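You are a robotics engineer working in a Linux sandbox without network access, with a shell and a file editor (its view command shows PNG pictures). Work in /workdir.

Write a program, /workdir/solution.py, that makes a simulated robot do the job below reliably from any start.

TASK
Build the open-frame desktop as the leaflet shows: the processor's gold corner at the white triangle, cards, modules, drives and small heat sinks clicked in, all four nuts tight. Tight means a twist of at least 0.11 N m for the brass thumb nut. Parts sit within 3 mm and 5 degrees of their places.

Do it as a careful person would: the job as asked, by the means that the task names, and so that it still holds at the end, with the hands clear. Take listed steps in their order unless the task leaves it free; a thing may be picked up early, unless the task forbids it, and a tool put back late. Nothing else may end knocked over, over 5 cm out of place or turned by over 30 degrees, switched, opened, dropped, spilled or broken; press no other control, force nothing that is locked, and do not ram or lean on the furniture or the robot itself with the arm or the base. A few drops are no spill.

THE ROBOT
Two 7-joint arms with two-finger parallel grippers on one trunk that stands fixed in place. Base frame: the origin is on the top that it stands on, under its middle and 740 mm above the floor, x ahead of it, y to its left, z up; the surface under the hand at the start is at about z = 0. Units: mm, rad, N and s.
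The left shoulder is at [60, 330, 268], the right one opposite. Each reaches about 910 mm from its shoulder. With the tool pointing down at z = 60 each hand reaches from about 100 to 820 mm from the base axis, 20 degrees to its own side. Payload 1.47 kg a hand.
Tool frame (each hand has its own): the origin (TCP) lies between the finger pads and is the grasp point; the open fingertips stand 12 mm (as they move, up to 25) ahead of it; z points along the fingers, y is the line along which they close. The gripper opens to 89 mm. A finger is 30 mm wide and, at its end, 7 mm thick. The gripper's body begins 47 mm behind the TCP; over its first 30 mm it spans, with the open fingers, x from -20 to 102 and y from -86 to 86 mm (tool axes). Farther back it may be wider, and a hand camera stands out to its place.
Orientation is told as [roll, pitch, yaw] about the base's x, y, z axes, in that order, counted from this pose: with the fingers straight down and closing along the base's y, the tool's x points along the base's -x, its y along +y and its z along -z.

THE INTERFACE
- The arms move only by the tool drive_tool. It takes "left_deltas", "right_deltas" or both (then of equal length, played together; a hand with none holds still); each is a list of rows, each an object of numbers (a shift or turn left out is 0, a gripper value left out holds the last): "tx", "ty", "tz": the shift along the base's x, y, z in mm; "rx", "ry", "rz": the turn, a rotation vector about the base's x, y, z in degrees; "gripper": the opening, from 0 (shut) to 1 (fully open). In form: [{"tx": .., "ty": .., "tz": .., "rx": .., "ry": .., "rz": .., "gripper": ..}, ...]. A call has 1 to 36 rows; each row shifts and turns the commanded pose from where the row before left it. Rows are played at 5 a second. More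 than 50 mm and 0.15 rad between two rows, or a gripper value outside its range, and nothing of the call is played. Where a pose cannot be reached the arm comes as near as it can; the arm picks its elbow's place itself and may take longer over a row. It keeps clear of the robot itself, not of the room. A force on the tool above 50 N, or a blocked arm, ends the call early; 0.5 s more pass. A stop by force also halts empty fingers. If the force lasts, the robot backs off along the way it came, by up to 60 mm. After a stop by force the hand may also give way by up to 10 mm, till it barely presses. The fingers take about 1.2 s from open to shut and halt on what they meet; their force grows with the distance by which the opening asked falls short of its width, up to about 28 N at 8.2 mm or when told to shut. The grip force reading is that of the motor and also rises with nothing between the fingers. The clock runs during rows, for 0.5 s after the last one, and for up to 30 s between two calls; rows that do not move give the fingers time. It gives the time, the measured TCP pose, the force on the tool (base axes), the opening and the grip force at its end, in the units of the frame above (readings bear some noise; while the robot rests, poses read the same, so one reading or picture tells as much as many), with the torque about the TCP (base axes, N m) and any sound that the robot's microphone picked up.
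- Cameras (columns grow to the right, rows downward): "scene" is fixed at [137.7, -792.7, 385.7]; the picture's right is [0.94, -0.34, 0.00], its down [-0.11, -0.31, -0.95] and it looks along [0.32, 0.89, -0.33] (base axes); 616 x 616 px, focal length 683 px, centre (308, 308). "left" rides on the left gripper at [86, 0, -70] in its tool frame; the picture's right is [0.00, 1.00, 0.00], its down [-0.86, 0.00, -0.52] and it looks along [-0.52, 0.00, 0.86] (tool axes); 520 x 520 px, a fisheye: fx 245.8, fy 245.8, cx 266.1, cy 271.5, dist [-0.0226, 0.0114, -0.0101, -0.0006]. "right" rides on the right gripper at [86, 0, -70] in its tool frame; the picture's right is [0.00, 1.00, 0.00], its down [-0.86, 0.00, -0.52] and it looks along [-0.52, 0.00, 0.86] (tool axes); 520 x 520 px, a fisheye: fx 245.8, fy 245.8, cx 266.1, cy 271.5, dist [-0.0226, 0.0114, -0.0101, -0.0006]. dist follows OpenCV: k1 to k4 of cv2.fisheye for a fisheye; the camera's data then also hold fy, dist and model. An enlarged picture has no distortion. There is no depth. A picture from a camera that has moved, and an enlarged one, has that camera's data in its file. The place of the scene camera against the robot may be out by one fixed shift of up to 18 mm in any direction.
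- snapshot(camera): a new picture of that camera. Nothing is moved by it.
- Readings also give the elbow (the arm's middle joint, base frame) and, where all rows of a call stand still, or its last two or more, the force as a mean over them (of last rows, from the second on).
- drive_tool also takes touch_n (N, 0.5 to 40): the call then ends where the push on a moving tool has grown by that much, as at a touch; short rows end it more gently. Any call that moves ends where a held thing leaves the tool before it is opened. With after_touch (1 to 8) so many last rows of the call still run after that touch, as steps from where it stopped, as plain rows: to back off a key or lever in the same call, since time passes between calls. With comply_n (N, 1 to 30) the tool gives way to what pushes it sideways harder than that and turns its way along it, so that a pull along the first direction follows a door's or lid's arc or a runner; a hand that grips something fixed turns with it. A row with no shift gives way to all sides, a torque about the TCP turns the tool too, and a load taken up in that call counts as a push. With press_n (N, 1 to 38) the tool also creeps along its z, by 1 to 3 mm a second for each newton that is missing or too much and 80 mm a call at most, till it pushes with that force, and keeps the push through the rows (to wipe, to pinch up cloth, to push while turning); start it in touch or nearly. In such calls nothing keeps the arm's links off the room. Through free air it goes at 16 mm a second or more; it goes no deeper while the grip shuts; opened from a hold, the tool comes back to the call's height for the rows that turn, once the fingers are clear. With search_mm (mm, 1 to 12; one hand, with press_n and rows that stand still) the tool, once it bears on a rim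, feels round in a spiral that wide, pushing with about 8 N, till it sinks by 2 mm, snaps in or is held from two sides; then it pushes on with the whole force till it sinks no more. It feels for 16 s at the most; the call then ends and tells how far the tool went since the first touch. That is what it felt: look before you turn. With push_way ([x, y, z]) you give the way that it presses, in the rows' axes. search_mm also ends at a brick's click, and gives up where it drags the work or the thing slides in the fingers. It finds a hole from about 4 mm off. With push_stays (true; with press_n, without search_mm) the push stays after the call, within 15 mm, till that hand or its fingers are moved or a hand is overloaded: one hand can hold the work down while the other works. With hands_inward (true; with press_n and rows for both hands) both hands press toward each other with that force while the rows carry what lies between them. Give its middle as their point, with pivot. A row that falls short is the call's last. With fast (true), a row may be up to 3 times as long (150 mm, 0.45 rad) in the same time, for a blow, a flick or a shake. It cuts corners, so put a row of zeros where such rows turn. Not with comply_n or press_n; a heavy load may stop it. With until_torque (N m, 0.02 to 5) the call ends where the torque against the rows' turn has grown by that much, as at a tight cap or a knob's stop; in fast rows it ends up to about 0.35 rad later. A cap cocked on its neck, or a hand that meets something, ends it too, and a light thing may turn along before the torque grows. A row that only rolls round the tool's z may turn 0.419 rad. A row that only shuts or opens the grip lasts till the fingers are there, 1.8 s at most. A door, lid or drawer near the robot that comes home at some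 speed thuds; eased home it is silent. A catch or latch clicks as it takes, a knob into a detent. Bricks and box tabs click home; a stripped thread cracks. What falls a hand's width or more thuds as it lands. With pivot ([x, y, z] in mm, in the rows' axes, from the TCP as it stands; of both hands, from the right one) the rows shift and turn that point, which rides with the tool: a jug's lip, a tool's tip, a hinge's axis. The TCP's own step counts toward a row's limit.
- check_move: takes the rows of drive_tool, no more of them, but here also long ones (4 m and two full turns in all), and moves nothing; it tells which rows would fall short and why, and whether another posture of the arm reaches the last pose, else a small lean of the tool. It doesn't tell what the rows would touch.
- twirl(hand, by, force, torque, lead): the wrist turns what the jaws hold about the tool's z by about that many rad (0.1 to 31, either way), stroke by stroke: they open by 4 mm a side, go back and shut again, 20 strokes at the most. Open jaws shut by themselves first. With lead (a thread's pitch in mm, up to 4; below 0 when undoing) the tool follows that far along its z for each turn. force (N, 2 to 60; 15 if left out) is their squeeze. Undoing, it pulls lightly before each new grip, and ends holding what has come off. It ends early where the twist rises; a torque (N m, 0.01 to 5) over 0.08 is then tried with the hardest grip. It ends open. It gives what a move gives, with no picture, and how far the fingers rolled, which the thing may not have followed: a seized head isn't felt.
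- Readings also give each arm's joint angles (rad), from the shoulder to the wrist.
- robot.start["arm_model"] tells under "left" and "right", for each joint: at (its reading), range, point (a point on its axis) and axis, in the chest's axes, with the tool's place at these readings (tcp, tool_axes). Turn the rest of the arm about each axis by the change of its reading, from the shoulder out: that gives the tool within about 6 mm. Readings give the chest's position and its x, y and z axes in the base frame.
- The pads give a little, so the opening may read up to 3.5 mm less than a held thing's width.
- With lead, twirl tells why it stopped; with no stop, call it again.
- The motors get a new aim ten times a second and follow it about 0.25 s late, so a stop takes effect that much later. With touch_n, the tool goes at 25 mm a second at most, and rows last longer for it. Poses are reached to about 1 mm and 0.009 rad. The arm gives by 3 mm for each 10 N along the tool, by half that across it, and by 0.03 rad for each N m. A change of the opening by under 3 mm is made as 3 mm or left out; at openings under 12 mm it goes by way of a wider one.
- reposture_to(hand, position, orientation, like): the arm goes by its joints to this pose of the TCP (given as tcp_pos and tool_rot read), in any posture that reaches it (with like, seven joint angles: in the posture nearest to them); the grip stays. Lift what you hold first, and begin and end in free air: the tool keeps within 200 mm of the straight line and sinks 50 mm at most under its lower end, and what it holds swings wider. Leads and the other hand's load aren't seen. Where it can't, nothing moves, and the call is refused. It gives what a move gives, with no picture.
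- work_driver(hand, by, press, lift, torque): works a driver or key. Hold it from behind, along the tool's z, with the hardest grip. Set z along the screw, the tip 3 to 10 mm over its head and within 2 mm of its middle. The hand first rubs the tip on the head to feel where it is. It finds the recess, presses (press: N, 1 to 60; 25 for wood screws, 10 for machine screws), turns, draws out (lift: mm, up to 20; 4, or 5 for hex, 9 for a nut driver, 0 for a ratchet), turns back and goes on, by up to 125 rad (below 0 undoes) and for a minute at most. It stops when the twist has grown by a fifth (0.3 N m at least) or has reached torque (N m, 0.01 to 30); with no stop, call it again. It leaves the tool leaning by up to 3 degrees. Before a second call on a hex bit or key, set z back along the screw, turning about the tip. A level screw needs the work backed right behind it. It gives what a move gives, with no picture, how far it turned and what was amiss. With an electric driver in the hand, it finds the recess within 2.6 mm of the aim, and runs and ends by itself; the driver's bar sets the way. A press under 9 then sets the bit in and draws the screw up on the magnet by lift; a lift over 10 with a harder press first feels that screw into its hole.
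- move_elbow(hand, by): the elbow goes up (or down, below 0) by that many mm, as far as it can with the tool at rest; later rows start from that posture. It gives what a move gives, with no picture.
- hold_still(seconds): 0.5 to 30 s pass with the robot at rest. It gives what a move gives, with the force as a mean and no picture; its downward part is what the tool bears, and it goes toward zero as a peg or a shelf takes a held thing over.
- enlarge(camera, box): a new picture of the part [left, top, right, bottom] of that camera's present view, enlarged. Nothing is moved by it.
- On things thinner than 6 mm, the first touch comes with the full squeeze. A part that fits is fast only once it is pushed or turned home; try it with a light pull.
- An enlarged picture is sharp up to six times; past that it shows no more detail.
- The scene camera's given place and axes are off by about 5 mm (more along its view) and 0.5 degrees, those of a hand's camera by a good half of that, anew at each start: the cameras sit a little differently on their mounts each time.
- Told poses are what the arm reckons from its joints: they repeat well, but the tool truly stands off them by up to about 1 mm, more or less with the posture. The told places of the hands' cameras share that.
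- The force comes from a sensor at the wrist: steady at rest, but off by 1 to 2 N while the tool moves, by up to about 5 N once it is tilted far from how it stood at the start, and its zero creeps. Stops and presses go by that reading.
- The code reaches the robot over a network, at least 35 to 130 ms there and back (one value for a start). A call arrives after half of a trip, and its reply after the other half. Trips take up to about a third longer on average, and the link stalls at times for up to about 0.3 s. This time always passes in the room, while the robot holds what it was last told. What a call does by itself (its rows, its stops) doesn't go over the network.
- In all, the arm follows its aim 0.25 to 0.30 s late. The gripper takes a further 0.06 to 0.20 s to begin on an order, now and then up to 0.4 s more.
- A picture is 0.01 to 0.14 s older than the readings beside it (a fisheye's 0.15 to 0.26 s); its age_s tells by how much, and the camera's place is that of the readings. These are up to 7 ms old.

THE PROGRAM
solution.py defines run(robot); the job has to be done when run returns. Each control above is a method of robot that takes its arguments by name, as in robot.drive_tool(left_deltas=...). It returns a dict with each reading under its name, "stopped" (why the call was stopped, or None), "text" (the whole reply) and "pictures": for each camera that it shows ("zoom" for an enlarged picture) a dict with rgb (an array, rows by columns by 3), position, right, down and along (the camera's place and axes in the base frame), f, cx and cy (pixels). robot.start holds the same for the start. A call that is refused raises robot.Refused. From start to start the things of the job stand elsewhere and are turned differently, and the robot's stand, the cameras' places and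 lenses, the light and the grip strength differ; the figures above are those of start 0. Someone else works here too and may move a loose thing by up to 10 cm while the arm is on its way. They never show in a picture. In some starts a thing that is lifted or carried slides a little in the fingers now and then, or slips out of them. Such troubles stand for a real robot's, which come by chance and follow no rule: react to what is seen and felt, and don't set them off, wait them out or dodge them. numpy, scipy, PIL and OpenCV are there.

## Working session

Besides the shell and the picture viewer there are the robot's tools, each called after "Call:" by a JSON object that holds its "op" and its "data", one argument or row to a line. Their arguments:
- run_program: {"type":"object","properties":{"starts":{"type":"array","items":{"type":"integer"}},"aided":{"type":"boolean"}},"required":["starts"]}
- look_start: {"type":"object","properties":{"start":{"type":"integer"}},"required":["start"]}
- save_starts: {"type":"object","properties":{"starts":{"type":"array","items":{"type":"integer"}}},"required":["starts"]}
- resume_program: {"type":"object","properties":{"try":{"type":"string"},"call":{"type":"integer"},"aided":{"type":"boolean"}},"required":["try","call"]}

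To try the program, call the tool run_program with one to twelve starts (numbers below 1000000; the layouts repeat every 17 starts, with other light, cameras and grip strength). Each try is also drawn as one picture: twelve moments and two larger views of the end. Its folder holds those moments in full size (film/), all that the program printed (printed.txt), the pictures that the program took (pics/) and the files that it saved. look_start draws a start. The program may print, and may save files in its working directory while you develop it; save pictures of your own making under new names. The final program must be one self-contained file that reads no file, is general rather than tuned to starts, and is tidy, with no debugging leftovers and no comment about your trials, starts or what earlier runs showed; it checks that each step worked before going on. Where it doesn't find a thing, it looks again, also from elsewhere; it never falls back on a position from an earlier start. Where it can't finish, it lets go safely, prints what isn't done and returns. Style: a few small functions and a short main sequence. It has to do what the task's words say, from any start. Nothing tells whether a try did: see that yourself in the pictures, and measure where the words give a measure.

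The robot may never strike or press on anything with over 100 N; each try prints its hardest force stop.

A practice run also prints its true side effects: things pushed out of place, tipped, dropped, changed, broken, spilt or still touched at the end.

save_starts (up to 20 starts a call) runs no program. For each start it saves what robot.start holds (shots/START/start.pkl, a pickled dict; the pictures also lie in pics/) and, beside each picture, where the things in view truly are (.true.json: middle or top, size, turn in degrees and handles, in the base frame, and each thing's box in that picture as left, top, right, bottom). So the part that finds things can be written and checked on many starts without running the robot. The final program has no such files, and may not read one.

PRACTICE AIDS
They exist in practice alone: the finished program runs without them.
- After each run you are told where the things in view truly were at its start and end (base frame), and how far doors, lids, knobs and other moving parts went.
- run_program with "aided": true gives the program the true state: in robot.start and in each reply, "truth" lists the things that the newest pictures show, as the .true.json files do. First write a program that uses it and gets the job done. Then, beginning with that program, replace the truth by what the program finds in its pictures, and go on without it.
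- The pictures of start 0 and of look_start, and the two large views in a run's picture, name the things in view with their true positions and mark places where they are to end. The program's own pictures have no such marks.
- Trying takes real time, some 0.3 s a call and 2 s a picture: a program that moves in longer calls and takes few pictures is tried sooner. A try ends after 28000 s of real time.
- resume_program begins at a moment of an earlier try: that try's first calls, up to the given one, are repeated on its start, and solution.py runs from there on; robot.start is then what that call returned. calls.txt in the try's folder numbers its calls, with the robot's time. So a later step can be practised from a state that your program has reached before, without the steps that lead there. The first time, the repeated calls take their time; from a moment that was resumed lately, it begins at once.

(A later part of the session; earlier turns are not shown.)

```bash
cd /workdir && cp -r src src_025 && cat t29.py off.py devlog.py lg.py; cat t30.py t31.py | head -60
```

```text
from off import *
import sys,time
runs=sorted(glob.glob('runs/023_*')+glob.glob('runs/01[67]_*'))
for run in runs[int(sys.argv[1])::2]:
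    b=bench_of(pickle.load(open(f'{run}/start.pkl','rb'))); V=[]; old=''
    if os.path.exists(f'{run}/state_survey.pkl'):
        st=pickle.load(open(f'{run}/state_survey.pkl','rb')); old=(step_between(np.eye(4),st['things'][1][1])*[1,1,1,57,57,57])[[0,1,5]].round(1).tolist()
        for a,(m,*_) in zip(b.arms,st['arms']): a.mount[:]=m
    t=time.time(); e=find_leaflet(b,[a.first_view for a in b.arms])
    print(run[-2:],old,(step_between(np.eye(4),b.leaflet.place)*[1,1,1,57,57,57])[[0,1,5]].round(1).tolist(),'%.2f %.0fs'%(e,time.time()-t),flush=True)
"""offline benches: live(run) from a try's pictures, old(s) from the stored layouts"""
from dev import *
import os,types,functools
from core import *
import core as C
def truth(s):
    T={}
    for f in glob.glob(f'/workdir/shots/{s%17}/pics/*.true.json'):
        for t in json.load(open(f))['things']: T[t['name'],tuple(t['centre'])]=t
    for t in data(s%17)['truth'].values(): T[t['name'],tuple(t['centre'])]=t
    return list(T.values())
def err(T,p,place): return min([np.linalg.norm(placed(place,p.shape.middle)-t['centre']) for t in T if t['name'].endswith(p.name)] or [-1])
def bench_of(st): return Bench(types.SimpleNamespace(start=st))
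def live(run,first=8,last=27):
    b=bench_of(pickle.load(open(f'/workdir/runs/{run}/start.pkl','rb'))); s=pickle.load(open(f'/workdir/runs/{run}/state_survey.pkl','rb'))
    b.set_walls(*s['walls'])
    for a,(m,g,_,_) in zip(b.arms,s['arms']): a.mount[:]=m
    for t,(n,l,k,d) in zip([b.frame,b.leaflet,*b.racks],s['things']): t.local=l
    calls=[l.split() for l in open(f'/workdir/runs/{run}/dev.txt') if ' repos ' in l]; V=[]
    for f in sorted(glob.glob(f'/workdir/runs/{run}/pics/*zoom*.png')):
        n=int(os.path.basename(f).split('_')[0])
        if n>s['n']: continue
        side=[c[3] for c in calls if int(c[0])<n][-1]; a=b.arms[side=='r']; V.append((n,View(load(f),a.mount,a.gains))); a.gains=V[-1][1].gains
    return b,[v for n,v in sorted(V,key=lambda x:x[0])][first:last]
def old(s):
    M=mounts(); D=data(s); b=bench_of(pickle.load(open(f'/workdir/shots/{s}/start.pkl','rb'))); L=pickle.load(open(f'/workdir/data/lay{s}.pkl','rb'))
    for t,p in zip([b.frame,b.leaflet,*b.racks],L): t.put(p)
    V=[View(r[1],M[s,r[0]].copy(),riders=[(hand_shape(89),r[3])]) for r in D['survey']]
    b.set_walls(table_edge(V,0,b.leaflet.place[0,3]+120),table_edge(V,1,b.left-40)+6)
    return b,V
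_sh={}
def shp(sol):
    k=pickle.dumps([r.round(2).tolist() for c,r in sol[:3]]+[len(sol)])
    if k not in _sh: _sh[k]=Shape([(c.replace('metal','steel'),r) for c,r in sol])
    return _sh[k]
def unpack(d):
    v=View.__new__(View); v.rgb=cv2.imdecode(d['jpg'],1); v.lens=d['lens']; v.told=d['told']; v.mount=d['mount']; v.gains=d['gains']; v.riders=[(shp(s),p) for s,p in d['riders']]; return v
def surveyed(s,racks=True):
    run=glob.glob(f'/workdir/runs/01[67]_start{s%17+17}')[0]
    b=bench_of(pickle.load(open(f'{run}/start.pkl','rb'))); st=pickle.load(open(f'{run}/state_survey.pkl','rb')); b.set_walls(*st['walls'])
    for a,(m,g,_,_) in zip(b.arms,st['arms']): a.mount[:]=m
    for t,(n,l,k,d) in zip([b.frame,b.leaflet,*(b.racks if racks else [])],st['things']): t.local=l
    return b,rebalance(b,[unpack(d) for d in pickle.load(open(f'{run}/views.pkl','rb'))])
def mosaic(V,x0=-50,x1=720,y0=-520,y1=740,s=1.,z=0):
    U,W=np.meshgrid(np.arange(y1,y0,-1/s),np.arange(x1,x0,-1/s)); P=np.stack([W,U,0*U+z],-1); best=np.full(U.shape,1e9); out=np.zeros(U.shape+(3,))
    for v in V:
        px=v.pixels(P); c=np.linalg.norm((P-v.camera[:3,3])[...,:2],axis=-1)+1e6*~v.shows(P)+3e5*(px[...,1]>v.lens['cy']+.42*v.lens['f']); m=(c<best)&(c<1e6); out[m]=v.colours(px)[m]; best[m]=c[m]
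    return out.clip(0,255).astype(np.uint8)
def rebalance(b,V):
    for v in V:
        a=min(b.arms,key=lambda a:np.abs(a.mount-v.mount).max()); v.gains=a.tint*table_gains(v.rgb*a.tint,.08)[1]
    return V
@functools.lru_cache()
def bench_at(run,tag='survey'):
    b=bench_of(pickle.load(open(f'/workdir/runs/{run}/start.pkl','rb'))); s=pickle.load(open(f'/workdir/runs/{run}/state_{tag}.pkl','rb'))
    things=[b.frame,b.leaflet,*b.racks,*b.parts]; bases=things+list(b.arms); b.set_walls(*s['walls']); b.unknown=Boxes(*s['unknown'])
    for a,(m,*_) in zip(b.arms,s['arms']): a.mount[:]=m
    for t,(n,l,k,done) in zip(things,s['things']): t.local=l; t.base=None if k is None else bases[k]
    return b
def stored(run,k,who=None):
    t=[x for x in open(f'/workdir/runs/{run}/dev.txt').read().split('=====')[1:] if x.split()[0]==str(k)][0]; out=[]
    for w,n in re.findall(r'fit (\w+) #(\d+)',t):
        if who and w not in who: continue
        d=pickle.load(open(f'/workdir/runs/{run}/ov/{int(n):04d}_{w}.pkl','rb')); d['views']=rebalance(bench_at(run),[unpack(v) for v in d['views']]); d['others']=[(shp(s),p) for s,p in d['others']]; d['who']=w; d['n']=int(n); out.append(d)
    return out
def crop(v,S,T,size=260,g=.8,ov=False):
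    u=v.pixels(placed(T,S.corners)); c=(u.max(0)+u.min(0))/2; h=int(min(260,np.ptp(u,axis=0).max()*.58))
    im=cv2.getRectSubPix(overlay(v,[(S,T)],g=g) if ov else gam((v.rgb*v.gains).clip(0,255),g),(2*h,2*h),tuple(c.tolist())); return cv2.resize(im,(size,size),interpolation=cv2.INTER_AREA)
"""logging wrappers used only while developing"""
import pickle,time,sys,os,functools,numpy as np,cv2
sys.path.insert(0,'/workdir')
LOG=open('dev.txt','w'); N=[0]; T0=time.time(); TRUTH={}; ROBOT=[None]; FITS=[]; JOINTS=False
def log(*a): print(*a,file=LOG,flush=True)
def r(x,n=1): return (np.round(np.asarray(x,float),n)+0).tolist()
CAP=[1e9]; DROP=[]; BENCH=[None]; PLAN={}; GL=[None]; DICE=np.random.default_rng()
class GiveUp(BaseException): pass
def callers():
    f=sys._getframe(); out=[]
    while f: out.append(f.f_code.co_name); f=f.f_back
    return out
def inject(spy,name,k):
    arms=[a for a in BENCH[0].arms if a.held]
    if len(arms)!=1: return
    a=arms[0]; who=callers(); phase=DROP[0]; side=a.side
    if k.get('hand',side)!=side or a.other.side+'_deltas' in k or name=='enlarge': return
    if not (phase=='low' and 'pick' in who and 'touch_n' not in k and name=='drive_tool' or phase=='lift' and 'check_hold' in who or phase=='carry' and name=='reposture_to' or phase=='hover' and 'offer' in who and 'check_hold' in who): return
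    DROP.clear(); G=GL[0]
    if phase=='carry':
        j=a.joints+DICE.uniform(.15,.9)*(np.array(k['like'])-a.joints); t=a.tool(j)
        try: spy.reposture_to(hand=side,position=t[:3,3].tolist(),orientation=G['Rotation'].from_matrix((t@G['inv'](G['TOOL_DOWN']))[:3,:3]).as_euler('xyz').tolist(),like=j.tolist())
        except spy.Refused: pass
    log('INJECT',phase,spy.last[side+'_tcp_pos'])
    spy.drive_tool(**{side+'_deltas':[{'gripper':min(1,(a.gap+14)/89)}]*2}); spy.drive_tool(**{side+'_deltas':[{'gripper':0}]})
class Spy:
    def __init__(s,robot): pickle.dump(robot.start,open('start.pkl','wb')); s._r=robot; s.start=robot.start; s.Refused=robot.Refused; s.last=None
    def __getattr__(s,name):
        f=getattr(s._r,name)
        def g(**k):
            if N[0]>CAP[0]: CAP[0]=1e9; raise GiveUp()
            if DROP: inject(s,name,k)
            N[0]+=1
            try: rep=f(**k)
            except s.Refused as e: log(N[0],name,'REFUSED',e); raise
            for t in rep.get('truth') or []: TRUTH.setdefault(t['name'],[]).append((N[0],t))
            if name not in('enlarge','snapshot'):
                s.last=rep; opts={a:b for a,b in k.items() if not a.endswith('_deltas') and a not in('like','position','orientation')}
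                side=k.get('hand') or ('left' if 'left_deltas' in k else 'right' if 'right_deltas' in k else None)
                rows=k.get(str(side)+'_deltas'); d=''
                if rows: d='%dx'%len(rows)+str({a:round(b*(1 if a=='gripper' else len(rows)),2) for a,b in rows[0].items() if abs(b)>.004 or a=='gripper'})
                extra={a:b for a,b in rep.items() if b and 'joints allow' not in a and not a.startswith(('left','right','chest','stopped in','hardest')) and a not in('text','pictures','time','truth','stops so far','head pan, tilt')}
                if 'stopped' in extra: extra['stopped']=extra['stopped'].split(':',1)[-1][:55]
                if side: log(' ',N[0],'t%.0f'%rep['time'],name[:5],side[0],d.replace("'",''),str(opts).replace("'",''),'->',r(rep[side+'_tcp_pos']),'F',r(rep[side+'_contact_force']),'g',rep[side+'_finger_gap'],extra or '',*(['J',r(rep[side+'_joint angles'],2),'E',r(rep[side+'_elbow'],0)] if name=='twirl' or 'blocked' in str(rep['stopped']) or JOINTS else []))
                if name=='twirl' or 'search_mm' in k or (rep.get('heard') and rep['heard']!='snap'): log('     TEXT',' | '.join(l for l in rep['text'].split('\n') if not l.startswith(('left_','right_','chest','time')))[:600])
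            return rep
        return g
def truths(name): return TRUTH.get(name,TRUTH.get('brass '+name,[]))[-12:]
def near(name,p):
    c=[t['centre'] for n,t in TRUTH.get(name,TRUTH.get('brass '+name,[]))[-12:]]
    return r(min((p-np.array(x) for x in c),key=np.linalg.norm)) if c else ''
def install(G):
    fit0=G['fit']; depth=[0]
    def wrap(name,show=None):
        f=G[name]
        @functools.wraps(f)
        def g(*a,**k):
            t0=time.time(); depth[0]+=1
            try: out=f(*a,**k)
            except G['Trouble'] as e: log(name,'TROUBLE',e); raise
            finally: depth[0]-=1
            if show: log(name,show(a,k,out),'(%.1fs)'%(time.time()-t0))
            return out
        G[name]=g
    wrap('search',lambda a,k,o:'%s r%d q%.2f at %s up %s err %s'%(a[1].name,a[4],o[1],r(G['placed'](o[0],a[1].shape.middle)),r(o[0][2,:3],2),near(a[1].name,G['placed'](o[0],a[1].shape.middle))))
    s0=G['search_strayed']
    def search_strayed(bench,part,views,around,radius,marked=()):
        save_state(bench,'s%d'%N[0]); out=s0(bench,part,views,around,radius,marked)
        pickle.dump(dict(k=bench.parts.index(part),first=part.first_place,olds=[[o.station[2] is v.station[2] for o in bench.first_views].index(True) for v in marked],views=[pack(v) for v in views],around=around,radius=radius,out=out,truth=truths(part.name)),open('stray_%d.pkl'%N[0],'wb'))
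        log('  truth',[(n,t['centre'],t['tilt']) for n,t in truths(part.name)[-(4 if 'nut' in part.name else 2 if 'memory' in part.name else 1):]]); return out
    G['search_strayed']=search_strayed; GL[0]=G
    wrap('calibrate',lambda a,k,o:'%s q%.2f %s'%(a[1].side,o,r(G['step_between'](np.eye(4),a[1].mount)*[1,1,1,1e3,1e3,1e3])))
    wrap('choose',lambda a,k,o:'%s %s %s'%(a[1].name,o[0].side,[(r(g.widths[0]),r(g.tools[0,:3,3],0),r(g.tools[0,:3,2],2),r(g.costs[0])) for g in o[1]]))
    for n in('locate','meeting','take','offer','lay_down'): wrap(n)
    wrap('roll_home',lambda a,k,o:'ROLLED %s'%o); wrap('press_home',lambda a,k,o:'PRESSED %s'%o); wrap('screw_down',lambda a,k,o:'SCREWED %s after %.1f'%(o,a[1].turned))
    f1=G['follow']
    def follow(bench,thing,views):
        p=thing.place; f1(bench,thing,views); log('follow',thing.name,r(G['step_between'](p,thing.place)*[1,1,1,57,57,57]))
    G['follow']=follow
    m0=G['measure']
    def measure(thing,view,spread,wide,others,axes=np.eye(4),stretch=0.,rivals=()):
        shape,guess=thing.shape,thing.place; out=m0(thing,view,spread,wide,others,axes,stretch,rivals); who=sys._getframe(1).f_code.co_name
        c=G['pose'](shape.middle); d=G['step_between'](guess@c,out[0]@c); R=axes[:3,:3]; v=view
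        log('  fit',who,'#%d'%N[0],'q%.2f'%out[1],'d',r(d[:3]@R,2),r(d[3:]@R*57.3),'f%d'%v.lens['f'],'err',near(thing.name,(out[0]@c)[:3,3]))
        os.makedirs('ov',exist_ok=True)
        im=(255*(v.rgb/255)**.7).astype(np.uint8); p=G['placed'](out[0],shape.edges[0]); p=p[v.sees(p,[(shape,out[0])]+list(others))]
        u=np.rint(v.pixels(p)).astype(int); im[u[:,1],u[:,0]]=im[u[:,1]+1,u[:,0]]=im[u[:,1],u[:,0]+1]=(255,0,255); cv2.imwrite('ov/%04d_%s.jpg'%(N[0],who),im[:,:,::-1])
        pickle.dump(dict(solids=shape.solids,guess=guess,out=out,spread=spread,axes=axes,others=[(s.solids,p) for s,p in others],views=[pack(v)]),open('ov/%04d_%s.pkl'%(N[0],who),'wb'))
        return out
    G['measure']=measure
def install_work(G):
    i0,h0,s0,f0=G['install'],G['height_above'],G['survey'],G['find_parts']
    def install(bench,part):
        k=bench.parts.index(part); log('=====',k,part.name); save_state(bench,k); BENCH[0]=bench; CAP[0]=N[0]+600; DROP[:]=[PLAN[k]] if k in PLAN else []
        try: i0(bench,part)
        except GiveUp: log('GAVE UP')
        CAP[0]=1e9; DROP.clear()
        log('RESULT',part.done); failed=not part.done; part.done=True
        if failed:
            print('FAILED',part.name); part.local=part.place; part.base=None
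            for a in bench.arms:
                if a.held: a.held=None; a.open_to(89)
    def height_above(bench,part,seat):
        d=G['step_between'](bench.frame.place@seat,part.place); log('HEIGHT',sys._getframe(1).f_code.co_name[:4],r(d[:3]@bench.frame.place[:3,:3],1)); return h0(bench,part,seat)
    def survey(bench): s0(bench); save_state(bench,'survey'); log('walls',bench.back,bench.left)
    def find_parts(bench,views): save_views(views,'views.pkl'); f0(bench,views)
    def say(*a):
        log('SAY',*a)
        if not PLAN: print(*a)
    G.update(install=install,height_above=height_above,survey=survey,find_parts=find_parts,print=say)
def save_state(b,tag):
    things=[b.frame,b.leaflet,*b.racks,*b.parts]; bases=things+list(b.arms)
    pickle.dump(dict(n=N[0],walls=(b.back,b.left),unknown=(b.unknown.poses,b.unknown.half,b.unknown.radius),arms=[(a.mount,a.tint,a.aim,a.first_view.lens) for a in b.arms],
      things=[(t.name,t.local,bases.index(t.base) if t.base else None,(getattr(t,'done',False),getattr(t,'strayed',False))) for t in things]),open('state_%s.pkl'%tag,'wb')); log('STATE',tag,'call',N[0],'real %.0f'%(time.time()-T0))
def load_state(G,b,path):
    s=pickle.load(open(path,'rb')); things=[b.frame,b.leaflet,*b.racks,*b.parts]; bases=things+list(b.arms); N[0]=s['n']
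    b.set_walls(*s['walls']); b.unknown=G['Boxes'](*s['unknown'])
    for a,(m,g,aim,_) in zip(b.arms,s['arms']): a.mount[:]=m; a.aim=aim
    for t,(n,l,k,done) in zip(things,s['things']): t.local=l; t.base=None if k is None else bases[k]; t.done,t.strayed=done
def resume(G,robot,run,tag):
    s=int(run.split('start')[1]); st=pickle.load(open(f'/workdir/shots/{s%17}/start.pkl','rb')) if not os.path.exists(f'/workdir/runs/{run}/start.pkl') else pickle.load(open(f'/workdir/runs/{run}/start.pkl','rb'))
    now=robot.start; robot.start=st; b=G['Bench'](robot); pickle.dump(st,open('start.pkl','wb'))
    rep=robot._r.hold_still(seconds=0.5) 
    for a in b.arms: a.read(rep)
    log('resumed',[r(a.joints,2) for a in b.arms])
    load_state(G,b,f'/workdir/runs/{run}/state_{tag}.pkl'); N[0]+=1
    return b
def pack(v): return dict(jpg=cv2.imencode('.png',v.rgb)[1],lens=v.lens,told=v.told,mount=v.mount.copy(),gains=v.gains,riders=[(s.solids,p) for s,p in v.riders])
def save_views(views,name): pickle.dump([pack(v) for v in views],open(name,'wb'))
def final(spy):
    b=BENCH[0]; N0=N[0]
    if b is None or not TRUTH: return
    CAP[0]=1e9
    try: b.look(b.frame.outline(),420)
    except Exception: pass
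    spy.snapshot(camera='scene'); out=[]; fy=truths('computer frame')[-1][1]['yaw']
    for name,L in TRUTH.items():
        for t in {tuple(t['centre']):t for n,t in L if n==L[-1][0]}.values():
            dy=(t['yaw']-fy+45)%90-45
            if np.linalg.norm(np.array(t['centre'])[:2]-b.frame.middle[:2])<200 and (t['tilt']>1 or abs(dy)>1.5): out.append('%s t%d y%d'%(name.split()[0][:6],t['tilt'],dy))
    print('ASKEW',*out); log('ASKEW',*out)
"""lg.py RUN [part indices] [-v] [-b]: compact view of dev.txt (-b: only parts with trouble)"""
import sys,re,glob
verbose='-v' in sys.argv; idx=[int(a) for a in sys.argv[2:] if a[0]!='-']
for f in sorted(glob.glob(f'/workdir/runs/{sys.argv[1]}{"" if "start" in sys.argv[1] else "*"}/dev.txt')):
  print('##',f.split('/')[-2])
  for t in open(f).read().split('=====')[1:]:
    L=t.splitlines(); out=[]; k=int(L[0].split()[0])
    if idx and k not in idx: continue
    if '-b' in sys.argv and 'SAY' not in t.replace('SAY The desk','') and 'RESULT True' in t and 'heard\': \'t' not in t: continue
    if verbose:
        print('\n'.join(l[:200].replace(', ',',').replace("the force on the tool changed by as much as was asked;",'touch') for l in L if (not ' repos ' in l or 'stopped' in l or 'heard' in l) and ' hold_ ' not in l)); continue
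    for l in L[1:]:
        w=l.split()
        if l.startswith('STATE'): out.append('@'+w[3]) if w[1][0]!='s' else None
        elif l.startswith('  fit'): out.append('%s%s:%.1f'%({'take':'T','check_hold':'h','check_frame':'f'}.get(w[1],'s'),w[3][2:],sum(x*x for x in eval(re.search(r'd (\[.*?\])',l).group(1)))**.5))
        elif l.startswith('search') and 'TROUBLE' not in l: out.append('S'+re.search(r'r(\d+) q(\S+)',l).group(1)+'q'+re.search(r' q\d(\S+)',l).group(1)+(lambda m:'e%.0f'%sum(x*x for x in eval(m.group(1)))**.5 if m else '')(re.search(r'err (\[.*?\])',l)))
        elif l.startswith('choose') and 'TROUBLE' not in l: m=re.search(r'(left|right) (\[.*\])',l); g=eval(m.group(2)); out.append(m.group(1)[0].upper()+str([x[0] for x in g]).replace(' ','')) if g[0][3] else None
        elif l.startswith('HEIGHT'): z='z%s'%eval(re.search(r'\[.*?\]',l).group(0))[2]; out.append(z) if z!=out[-1] else None
        elif l.startswith(('press_home','screw_down','roll_home')) and 'TROUBLE' not in l: out.append(w[1][0]+w[2][0])
        elif l.startswith(('SAY','RESULT F')): out.append('{'+re.sub(r'the | of the fingers|'+L[0].split(None,1)[1],'',l.split(': ')[-1]).strip()[:40]+'}')
        elif 'heard' in l and 'TEXT' not in l: out.append('<'+re.search(r"'heard': '(.*?)'",l).group(1)+'>')
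        elif l.startswith('INJECT'): out.append('**'+w[1]+'**')
        elif l.startswith('GAVE'): out.append('GAVEUP')
        elif 'pivot' in l: out.append('%')
        elif 'search_mm' in l: out.append('~')
        elif 'passed its limit' in l or 'left the' in l or 'REFUSED' in l or 'blocked' in l: out.append('!R' if 'REFUSED' in l else '!'+l.strip()[:12]+l[-50:])
    print(L[0].strip()[:9],*out)
from off import *
import sys,time
runs=sorted(glob.glob('runs/023_start5[2-9]')+glob.glob('runs/023_start6*')+glob.glob('runs/01[67]_start3[0-3]')+glob.glob('runs/01[67]_start29')+glob.glob('runs/01[67]_start17'))
for run in runs[int(sys.argv[1])::2]:
    run=run[5:]; b=bench_at(run); V=rebalance(b,[unpack(d) for d in pickle.load(open(f'runs/{run}/views.pkl','rb'))]); out=[]
    at={p:p.base is not None for p in b.parts}
    for p in b.parts: p.local=None
    for p in b.parts:
        if p.home and 'drive' not in p.name:
            others=b.sights(p)+[b.walls]
            tried=lambda place,spread: fit(p.shape,place,showing(V,placed(place,p.shape.middle)),np.array(spread),others)
            pl,q=refit(tried,p.holder,[1.2,1.2,.4,.005,.005,.01],[1.2,1.2,.4,.08,.08,.02])
            out.append('%s%s%.2f'%(p.name[:3],'+' if at[p] else '-',q))
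    print(run[-2:],*out,flush=True)
from off import *
from util import *
ims=[]
for s in range(17):
    b,V=surveyed(s); im=np.ascontiguousarray(mosaic(V[:15],x0=200,x1=740,y0=-520,y1=0,s=.6,z=30))
    px=lambda p:(int((0-p[1])*.6),int((740-p[0])*.6))
    r=b.racks[0]; c=placed(r.place,np.array([(-58,-29,0),(179,-29,0),(179,109,0),(-58,109,0)])); cv2.polylines(im,[np.array([px(p) for p in c])],True,(255,0,255))
    c=placed(r.place,np.array([(195,-40,0),(400,-40,0),(400,200,0),(195,200,0)])); cv2.polylines(im,[np.array([px(p) for p in c])],True,(255,255,0))
    for x in (300,400,500,600): cv2.putText(im,str(x),(0,px((x,0))[1]),0,.35,(255,255,255))
    cv2.putText(im,str(s),(280,12),0,.5,(255,255,0)); ims.append(im)
save('v/a.png',tile(ims,5))
```

```bash
cd /workdir && ls runs | tr '\n' ' '; echo; grep STATE runs/023_start52/dev.txt | tr '\n' ';'; echo; grep -n "rod(" t2[4-8].py | head; tail -3 runs/023_start52/calls.txt | cut -c1-300; ls runs/023_start52 | head -40 | tr '\n' ' '; ls runs/023_start52/pics | wc -l; nproc; python3 -c "import numpy,scipy,cv2;print(numpy.__version__,scipy.__version__,cv2.__version__)"; df -h /workdir | tail -1
```

```text
002_start1 003_start0 004_start0 005_start0 006_start0 007_start0 008_start1 009_start0 009_start10 010_start1 010_start2 010_start3 010_start4 010_start6 010_start7 010_start8 010_start9 011_start11 011_start12 011_start13 011_start14 011_start15 011_start16 011_start5 012_start10 012_start2 013_start2 014_start0 014_start12 014_start2 014_start5 015_start12 016_start17 016_start18 016_start19 016_start20 016_start21 016_start22 016_start23 016_start24 016_start25 017_start26 017_start27 017_start28 017_start29 017_start30 017_start31 017_start32 017_start33 018_start34 018_start36 018_start39 018_start44 018_start46 018_start47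 019_start35 019_start37 019_start38 019_start40 019_start41 019_start42 019_start43 019_start45 019_start50 020_start39 020_start44 021_start39 021_start44 022_start39 022_start42 022_start44 023_start51 023_start52 023_start53 023_start54 023_start55 023_start56 023_start57 023_start58 023_start59 023_start60 023_start61 023_start62 024_start10 024_start7 024_start8 024_start9 025_start10 025_start7 025_start9 
STATE survey call 88 real 679;STATE 0 call 88 real 682;STATE s175 call 175 real 859;STATE s185 call 185 real 944;STATE s245 call 245 real 1064;STATE s255 call 255 real 1157;STATE s311 call 311 real 1267;STATE s321 call 321 real 1348;STATE s377 call 377 real 1425;STATE s387 call 387 real 1481;STATE s447 call 447 real 1573;STATE s457 call 457 real 1636;STATE s517 call 517 real 1722;STATE s527 call 527 real 1771;STATE s583 call 583 real 1852;STATE s593 call 593 real 1906;STATE s649 call 649 real 1994;STATE s659 call 659 real 2073;STATE 1 call 669 real 2111;STATE 2 call 706 real 2174;STATE 3 call 792 real 2309;STATE 4 call 832 real 2414;STATE 5 call 871 real 2474;STATE s1011 call 1011 real 2973;STATE s1021 call 1021 real 3006;STATE s1118 call 1118 real 3205;STATE s1127 call 1127 real 3235;STATE s1212 call 1212 real 3406;STATE s1222 call 1222 real 3445;STATE s1273 call 1273 real 3528;STATE s1283 call 1283 real 3564;STATE s1334 call 1334 real 3641;STATE s1344 call 1344 real 3672;STATE s1395 call 1395 real 3737;STATE s1405 call 1405 real 3765;STATE s1451 call 1451 real 3820;STATE s1461 call 1461 real 3850;STATE 6 call 1461 real 3862;STATE 7 call 1535 real 4217;STATE s1603 call 1603 real 4306;STATE s1612 call 1612 real 4335;STATE 8 call 1701 real 4755;STATE 9 call 1774 real 5197;STATE 10 call 1812 real 5254;STATE 11 call 1847 real 5304;STATE 12 call 1889 real 5421;STATE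 13 call 1924 real 5483;STATE 14 call 1952 real 5536;STATE 15 call 2029 real 5684;STATE s2091 call 2091 real 5759;STATE s2101 call 2101 real 5799;STATE 16 call 2175 real 5973;STATE 17 call 2215 real 6040;STATE 18 call 2252 real 6096;
t26.py:4:def studs(r,top,c='grey'): return [rod(c,x,y,r,BOARD,top) for x,y in SOCKET+STUDS]
t27.py:5:def studs(r,top,c='grey'): return [rod(c,x,y,r,BOARD,top) for x,y in SOCKET+STUDS]
2289 4706.9 s hold_still
2290 4706.9 s enlarge
2291 4707.0 s snapshot
calls.txt dev.txt film film.png ov pics printed.txt solution.py start.pkl state_0.pkl state_1.pkl state_10.pkl state_11.pkl state_12.pkl state_13.pkl state_14.pkl state_15.pkl state_16.pkl state_17.pkl state_18.pkl state_2.pkl state_3.pkl state_4.pkl state_5.pkl state_6.pkl state_7.pkl state_8.pkl state_9.pkl state_s1011.pkl state_s1021.pkl state_s1118.pkl state_s1127.pkl state_s1212.pkl state_s1222.pkl state_s1273.pkl state_s1283.pkl state_s1334.pkl state_s1344.pkl state_s1395.pkl state_s1405.pkl 1070
2
2.3.5 1.16.1 4.12.0
/dev/vda        252G   11G   71G  14% /
```

```bash
cd /workdir && python3 lg.py 023_start58 15 -v | head -60 | cut -c1-220; cat t26.py | head -40
```

```text
## 023_start58
 15 graphics card
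STATE 15 call 988 real 3292
search graphics card r22 q0.71 at [405.1,446.4,10.5] up [1.0,0.03,0.04] err [-0.9,4.4,-0.5] (9.1s)
choose graphics card left [(47.7,[29.0,23.0,36.0],[-0.97,0.26,0.0],1.8),(15.4,[7.0,-12.0,63.0],[0.0,0.0,-1.0],6.4)] (3.3s)
  997 t2263 drive l 1x{gripper: 0.63} {} -> [413.5,409.9,205.1] F [0.3,0.5,0.2] g 55.2 
  fit take #1000 q0.57 d [-0.22,1.1,0.11] [0.2,0.2,-0.1] f445 err [-1.1,5.5,-0.4]
  1001 t2266 drive l 2x{tx: -1.61,ty: 6.54,tz: -19.03,rx: 0.15,ry: 0.24,rz: -0.05} {} -> [407.8,444.1,76.1] F [0.4,0.4,0.4] g 55.2 
  1002 t2270 drive l 12x{tx: -3.91,ty: 12.76,tz: -42.97} {touch_n: 5} -> [404.2,457.1,33.4] F [0.5,0.2,0.4] g 55.2 
  1003 t2271 drive l 1x{gripper: 0.0} {} -> [404.7,457.1,33.4] F [0.6,0.1,0.2] g 47.6 
  1004 t2273 drive l 5x{tx: 0.57,ty: 0.47,tz: 22.14,rx: -0.2,ry: 0.07,rz: 0.03} {touch_n: 14.5} -> [405.2,457.8,55.4] F [0.5,0.2,-1.3] g 47.6 
  1005 t2274 drive l 3x{tz: 38.0} {} -> [404.7,457.9,93.3] F [0.1,0.3,-1.6] g 47.6 
  fit check_hold #1007 q0.60 d [0.26,-0.35,-0.03] [0.1,-0.5,0.1] f208 err [-1.1,5.6,-0.7]
choose graphics card left [(48.6,[29.0,24.0,37.0],[-0.97,0.25,0.0],0.0),(15.4,[7.0,-12.0,63.0],[0.0,0.0,-1.0],4.5)] (0.2s)
  fit check_hold #1013 q0.42 d [-0.41,-0.02,-0.08] [-0.2,-0.2,0.1] f207 err [-2.1,-3.5,-2.9]
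  1014 t2290 drive r 1x{gripper: 0.26} {} -> [307.1,-329.8,620.9] F [-0.2,-1.3,0.6] g 22.7 
  fit take #1017 q0.78 d [-0.53,1.52,0.26] [-0.3,-0.3,0.0] f300 err [-2.6,-1.9,-2.6]
  1018 t2296 drive r 2x{tx: -0.28,ty: 9.69,tz: -18.21,rx: -0.22,ry: -0.51,rz: -0.24} {} -> [351.6,-78.3,259.9] F [0.6,-1.3,1.0] g 22.7 
  1019 t2299 drive r 12x{tx: 2.69,ty: 17.48,tz: -41.38} {touch_n: 5} -> [353.7,-60.1,219.4] F [1.1,-1.1,1.1] g 22.7 
  1020 t2300 drive r 1x{gripper: 0.0} {} -> [354.1,-60.4,219.4] F [2.7,-2.4,0.8] g 15.1 
  1021 t2302 drive l 1x{gripper: 0.62} {} -> [317.7,-66.1,186.4] F [0.6,0.2,1.1] g 55.2 
  1022 t2303 drive l 4x{tx: -41.14,ty: 46.89,tz: 17.63,rx: 0.12,ry: -0.13,rz: -0.09} {} -> [276.1,-18.5,203.7] F [0.8,-0.2,0.9] g 55.2 
  fit check_hold #1024 q0.72 d [-0.34,0.63,0.21] [0.1,-0.1,0.1] f210 err [-2.5,-1.5,-1.7]
choose graphics card right [(16.1,[6.0,-12.0,63.0],[0.0,0.0,-1.0],0.0)] (0.0s)
offer TROUBLE there is no free way for the left arm
SAY graphics card: there is no free way for the left arm
  fit check_hold #1026 q0.74 d [-0.06,0.1,0.09] [-0.1,-0.1,0.0] f212 err [-2.5,-1.4,-1.8]
choose graphics card right [(16.1,[6.0,-12.0,63.0],[0.0,0.0,-1.0],0.0)] (0.0s)
offer TROUBLE there is no free way for the left arm
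SAY graphics card: there is no free way for the left arm
lay_down TROUBLE there is no free way for the left arm
  fit check_hold #1028 q0.72 d [-0.06,0.03,0.0] [-0.1,0.1,0.1] f212 err [-2.5,-1.4,-1.7]
choose graphics card right [(16.1,[6.0,-12.0,63.0],[0.0,0.0,-1.0],0.0)] (0.0s)
offer TROUBLE there is no free way for the left arm
SAY graphics card: there is no free way for the left arm
lay_down TROUBLE there is no free way for the left arm
  fit check_hold #1030 q0.74 d [0.01,0.03,-0.02] [0.0,0.0,0.0] f212 err [-2.5,-1.4,-1.7]
choose graphics card right [(16.1,[6.0,-12.0,63.0],[0.0,0.0,-1.0],0.0)] (0.0s)
offer TROUBLE there is no free way for the left arm
SAY graphics card: there is no free way for the left arm
lay_down TROUBLE there is no free way for the left arm
  fit check_hold #1032 q0.73 d [-0.01,0.0,0.08] [0.0,0.0,0.1] f212 err [-2.5,-1.3,-1.8]
choose graphics card right [(16.1,[6.0,-12.0,63.0],[0.0,0.0,-1.0],0.0)] (0.0s)
offer TROUBLE there is no free way for the left arm
SAY graphics card: there is no free way for the left arm
lay_down TROUBLE there is no free way for the left arm
  fit check_hold #1034 q0.73 d [-0.04,-0.02,-0.01] [0.0,0.0,0.0] f212 err [-2.5,-1.3,-1.8]
choose graphics card right [(16.1,[6.0,-12.0,63.0],[0.0,0.0,-1.0],0.0)] (0.0s)
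offer TROUBLE there is no free way for the left arm
SAY graphics card: there is no free way for the left arm
lay_down TROUBLE there is no free way for the left arm
  fit check_hold #1036 q0.72 d [0.01,0.07,0.1] [0.0,0.0,0.0] f213 err [-2.6,-1.2,-1.9]
choose graphics card right [(16.1,[6.0,-12.0,64.0],[0.0,0.0,-1.0],0.0)] (0.0s)
offer TROUBLE there is no free way for the left arm
SAY graphics card: there is no free way for the left arm
lay_down TROUBLE there is no free way for the left arm
  fit check_hold #1038 q0.74 d [0.01,-0.02,0.05] [0.0,0.0,0.0] f213 err [-2.5,-1.2,-1.9]
choose graphics card right [(16.1,[6.0,-12.0,64.0],[0.0,0.0,-1.0],0.0)] (0.0s)
offer TROUBLE there is no free way for the left arm
SAY graphics card: there is no free way for the left arm
from off import *
import re,sys
fanseat=pose((*SOCKET,BOARD+36))
def studs(r,top,c='grey'): return [rod(c,x,y,r,BOARD,top) for x,y in SOCKET+STUDS]
FAN2=[s for s in FAN[:3]]
models={'frame':Shape(FRAME),'fan':Shape(FRAME+moved(FAN2,fanseat)),'both':Shape(FRAME+moved(FAN2,fanseat)+studs(1.9,80))}
R={k:[] for k in models}
for s in (54,55,56,57,58,59,60,61,62):
    run=f'023_start{s}'
    for k in (5,6,7,8):
        t=[x for x in open(f'runs/{run}/dev.txt').read().split('=====')[1:] if x.split()[0]==str(k)][0].split('screw_down')[0]
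        tw=np.array([eval(m) for m in re.findall(r'twirl.*?-> (\[.*?\])',t)]); true=tw[1:,:2].mean(0)
        line=[]
        for d in stored(run,k,['check_frame'])[:3]:
            for name,S in models.items():
                others=[(sh,p) for sh,p in d['others'] if name=='frame' or abs(sh.high[2]-15.1)>.01]
                f=lambda g,l: fit(S,g,d['views'],np.array(l),others)
                pl,q=refit(f,d['guess'],[1.2,1.2,.6,.003,.003,.005],[4,4,.6,.003,.003,.02])
                e=placed(pl,np.r_[SOCKET+STUDS[k-5],78])[:2]-true; R[name].append([*e,q,k])
    print(s,flush=True)
for name,r in R.items():
    r=np.array(r); e=np.hypot(r[:,0],r[:,1]); print(name,'mean',r[:,:2].mean(0).round(2),'rms %.2f p90 %.2f max %.2f q %.2f qmin %.2f'%(np.sqrt((e**2).mean()),np.percentile(e,90),e.max(),r[:,2].mean(),r[:,2].min()),[e[r[:,3]==k].mean().round(2) for k in (5,6,7,8)])
```

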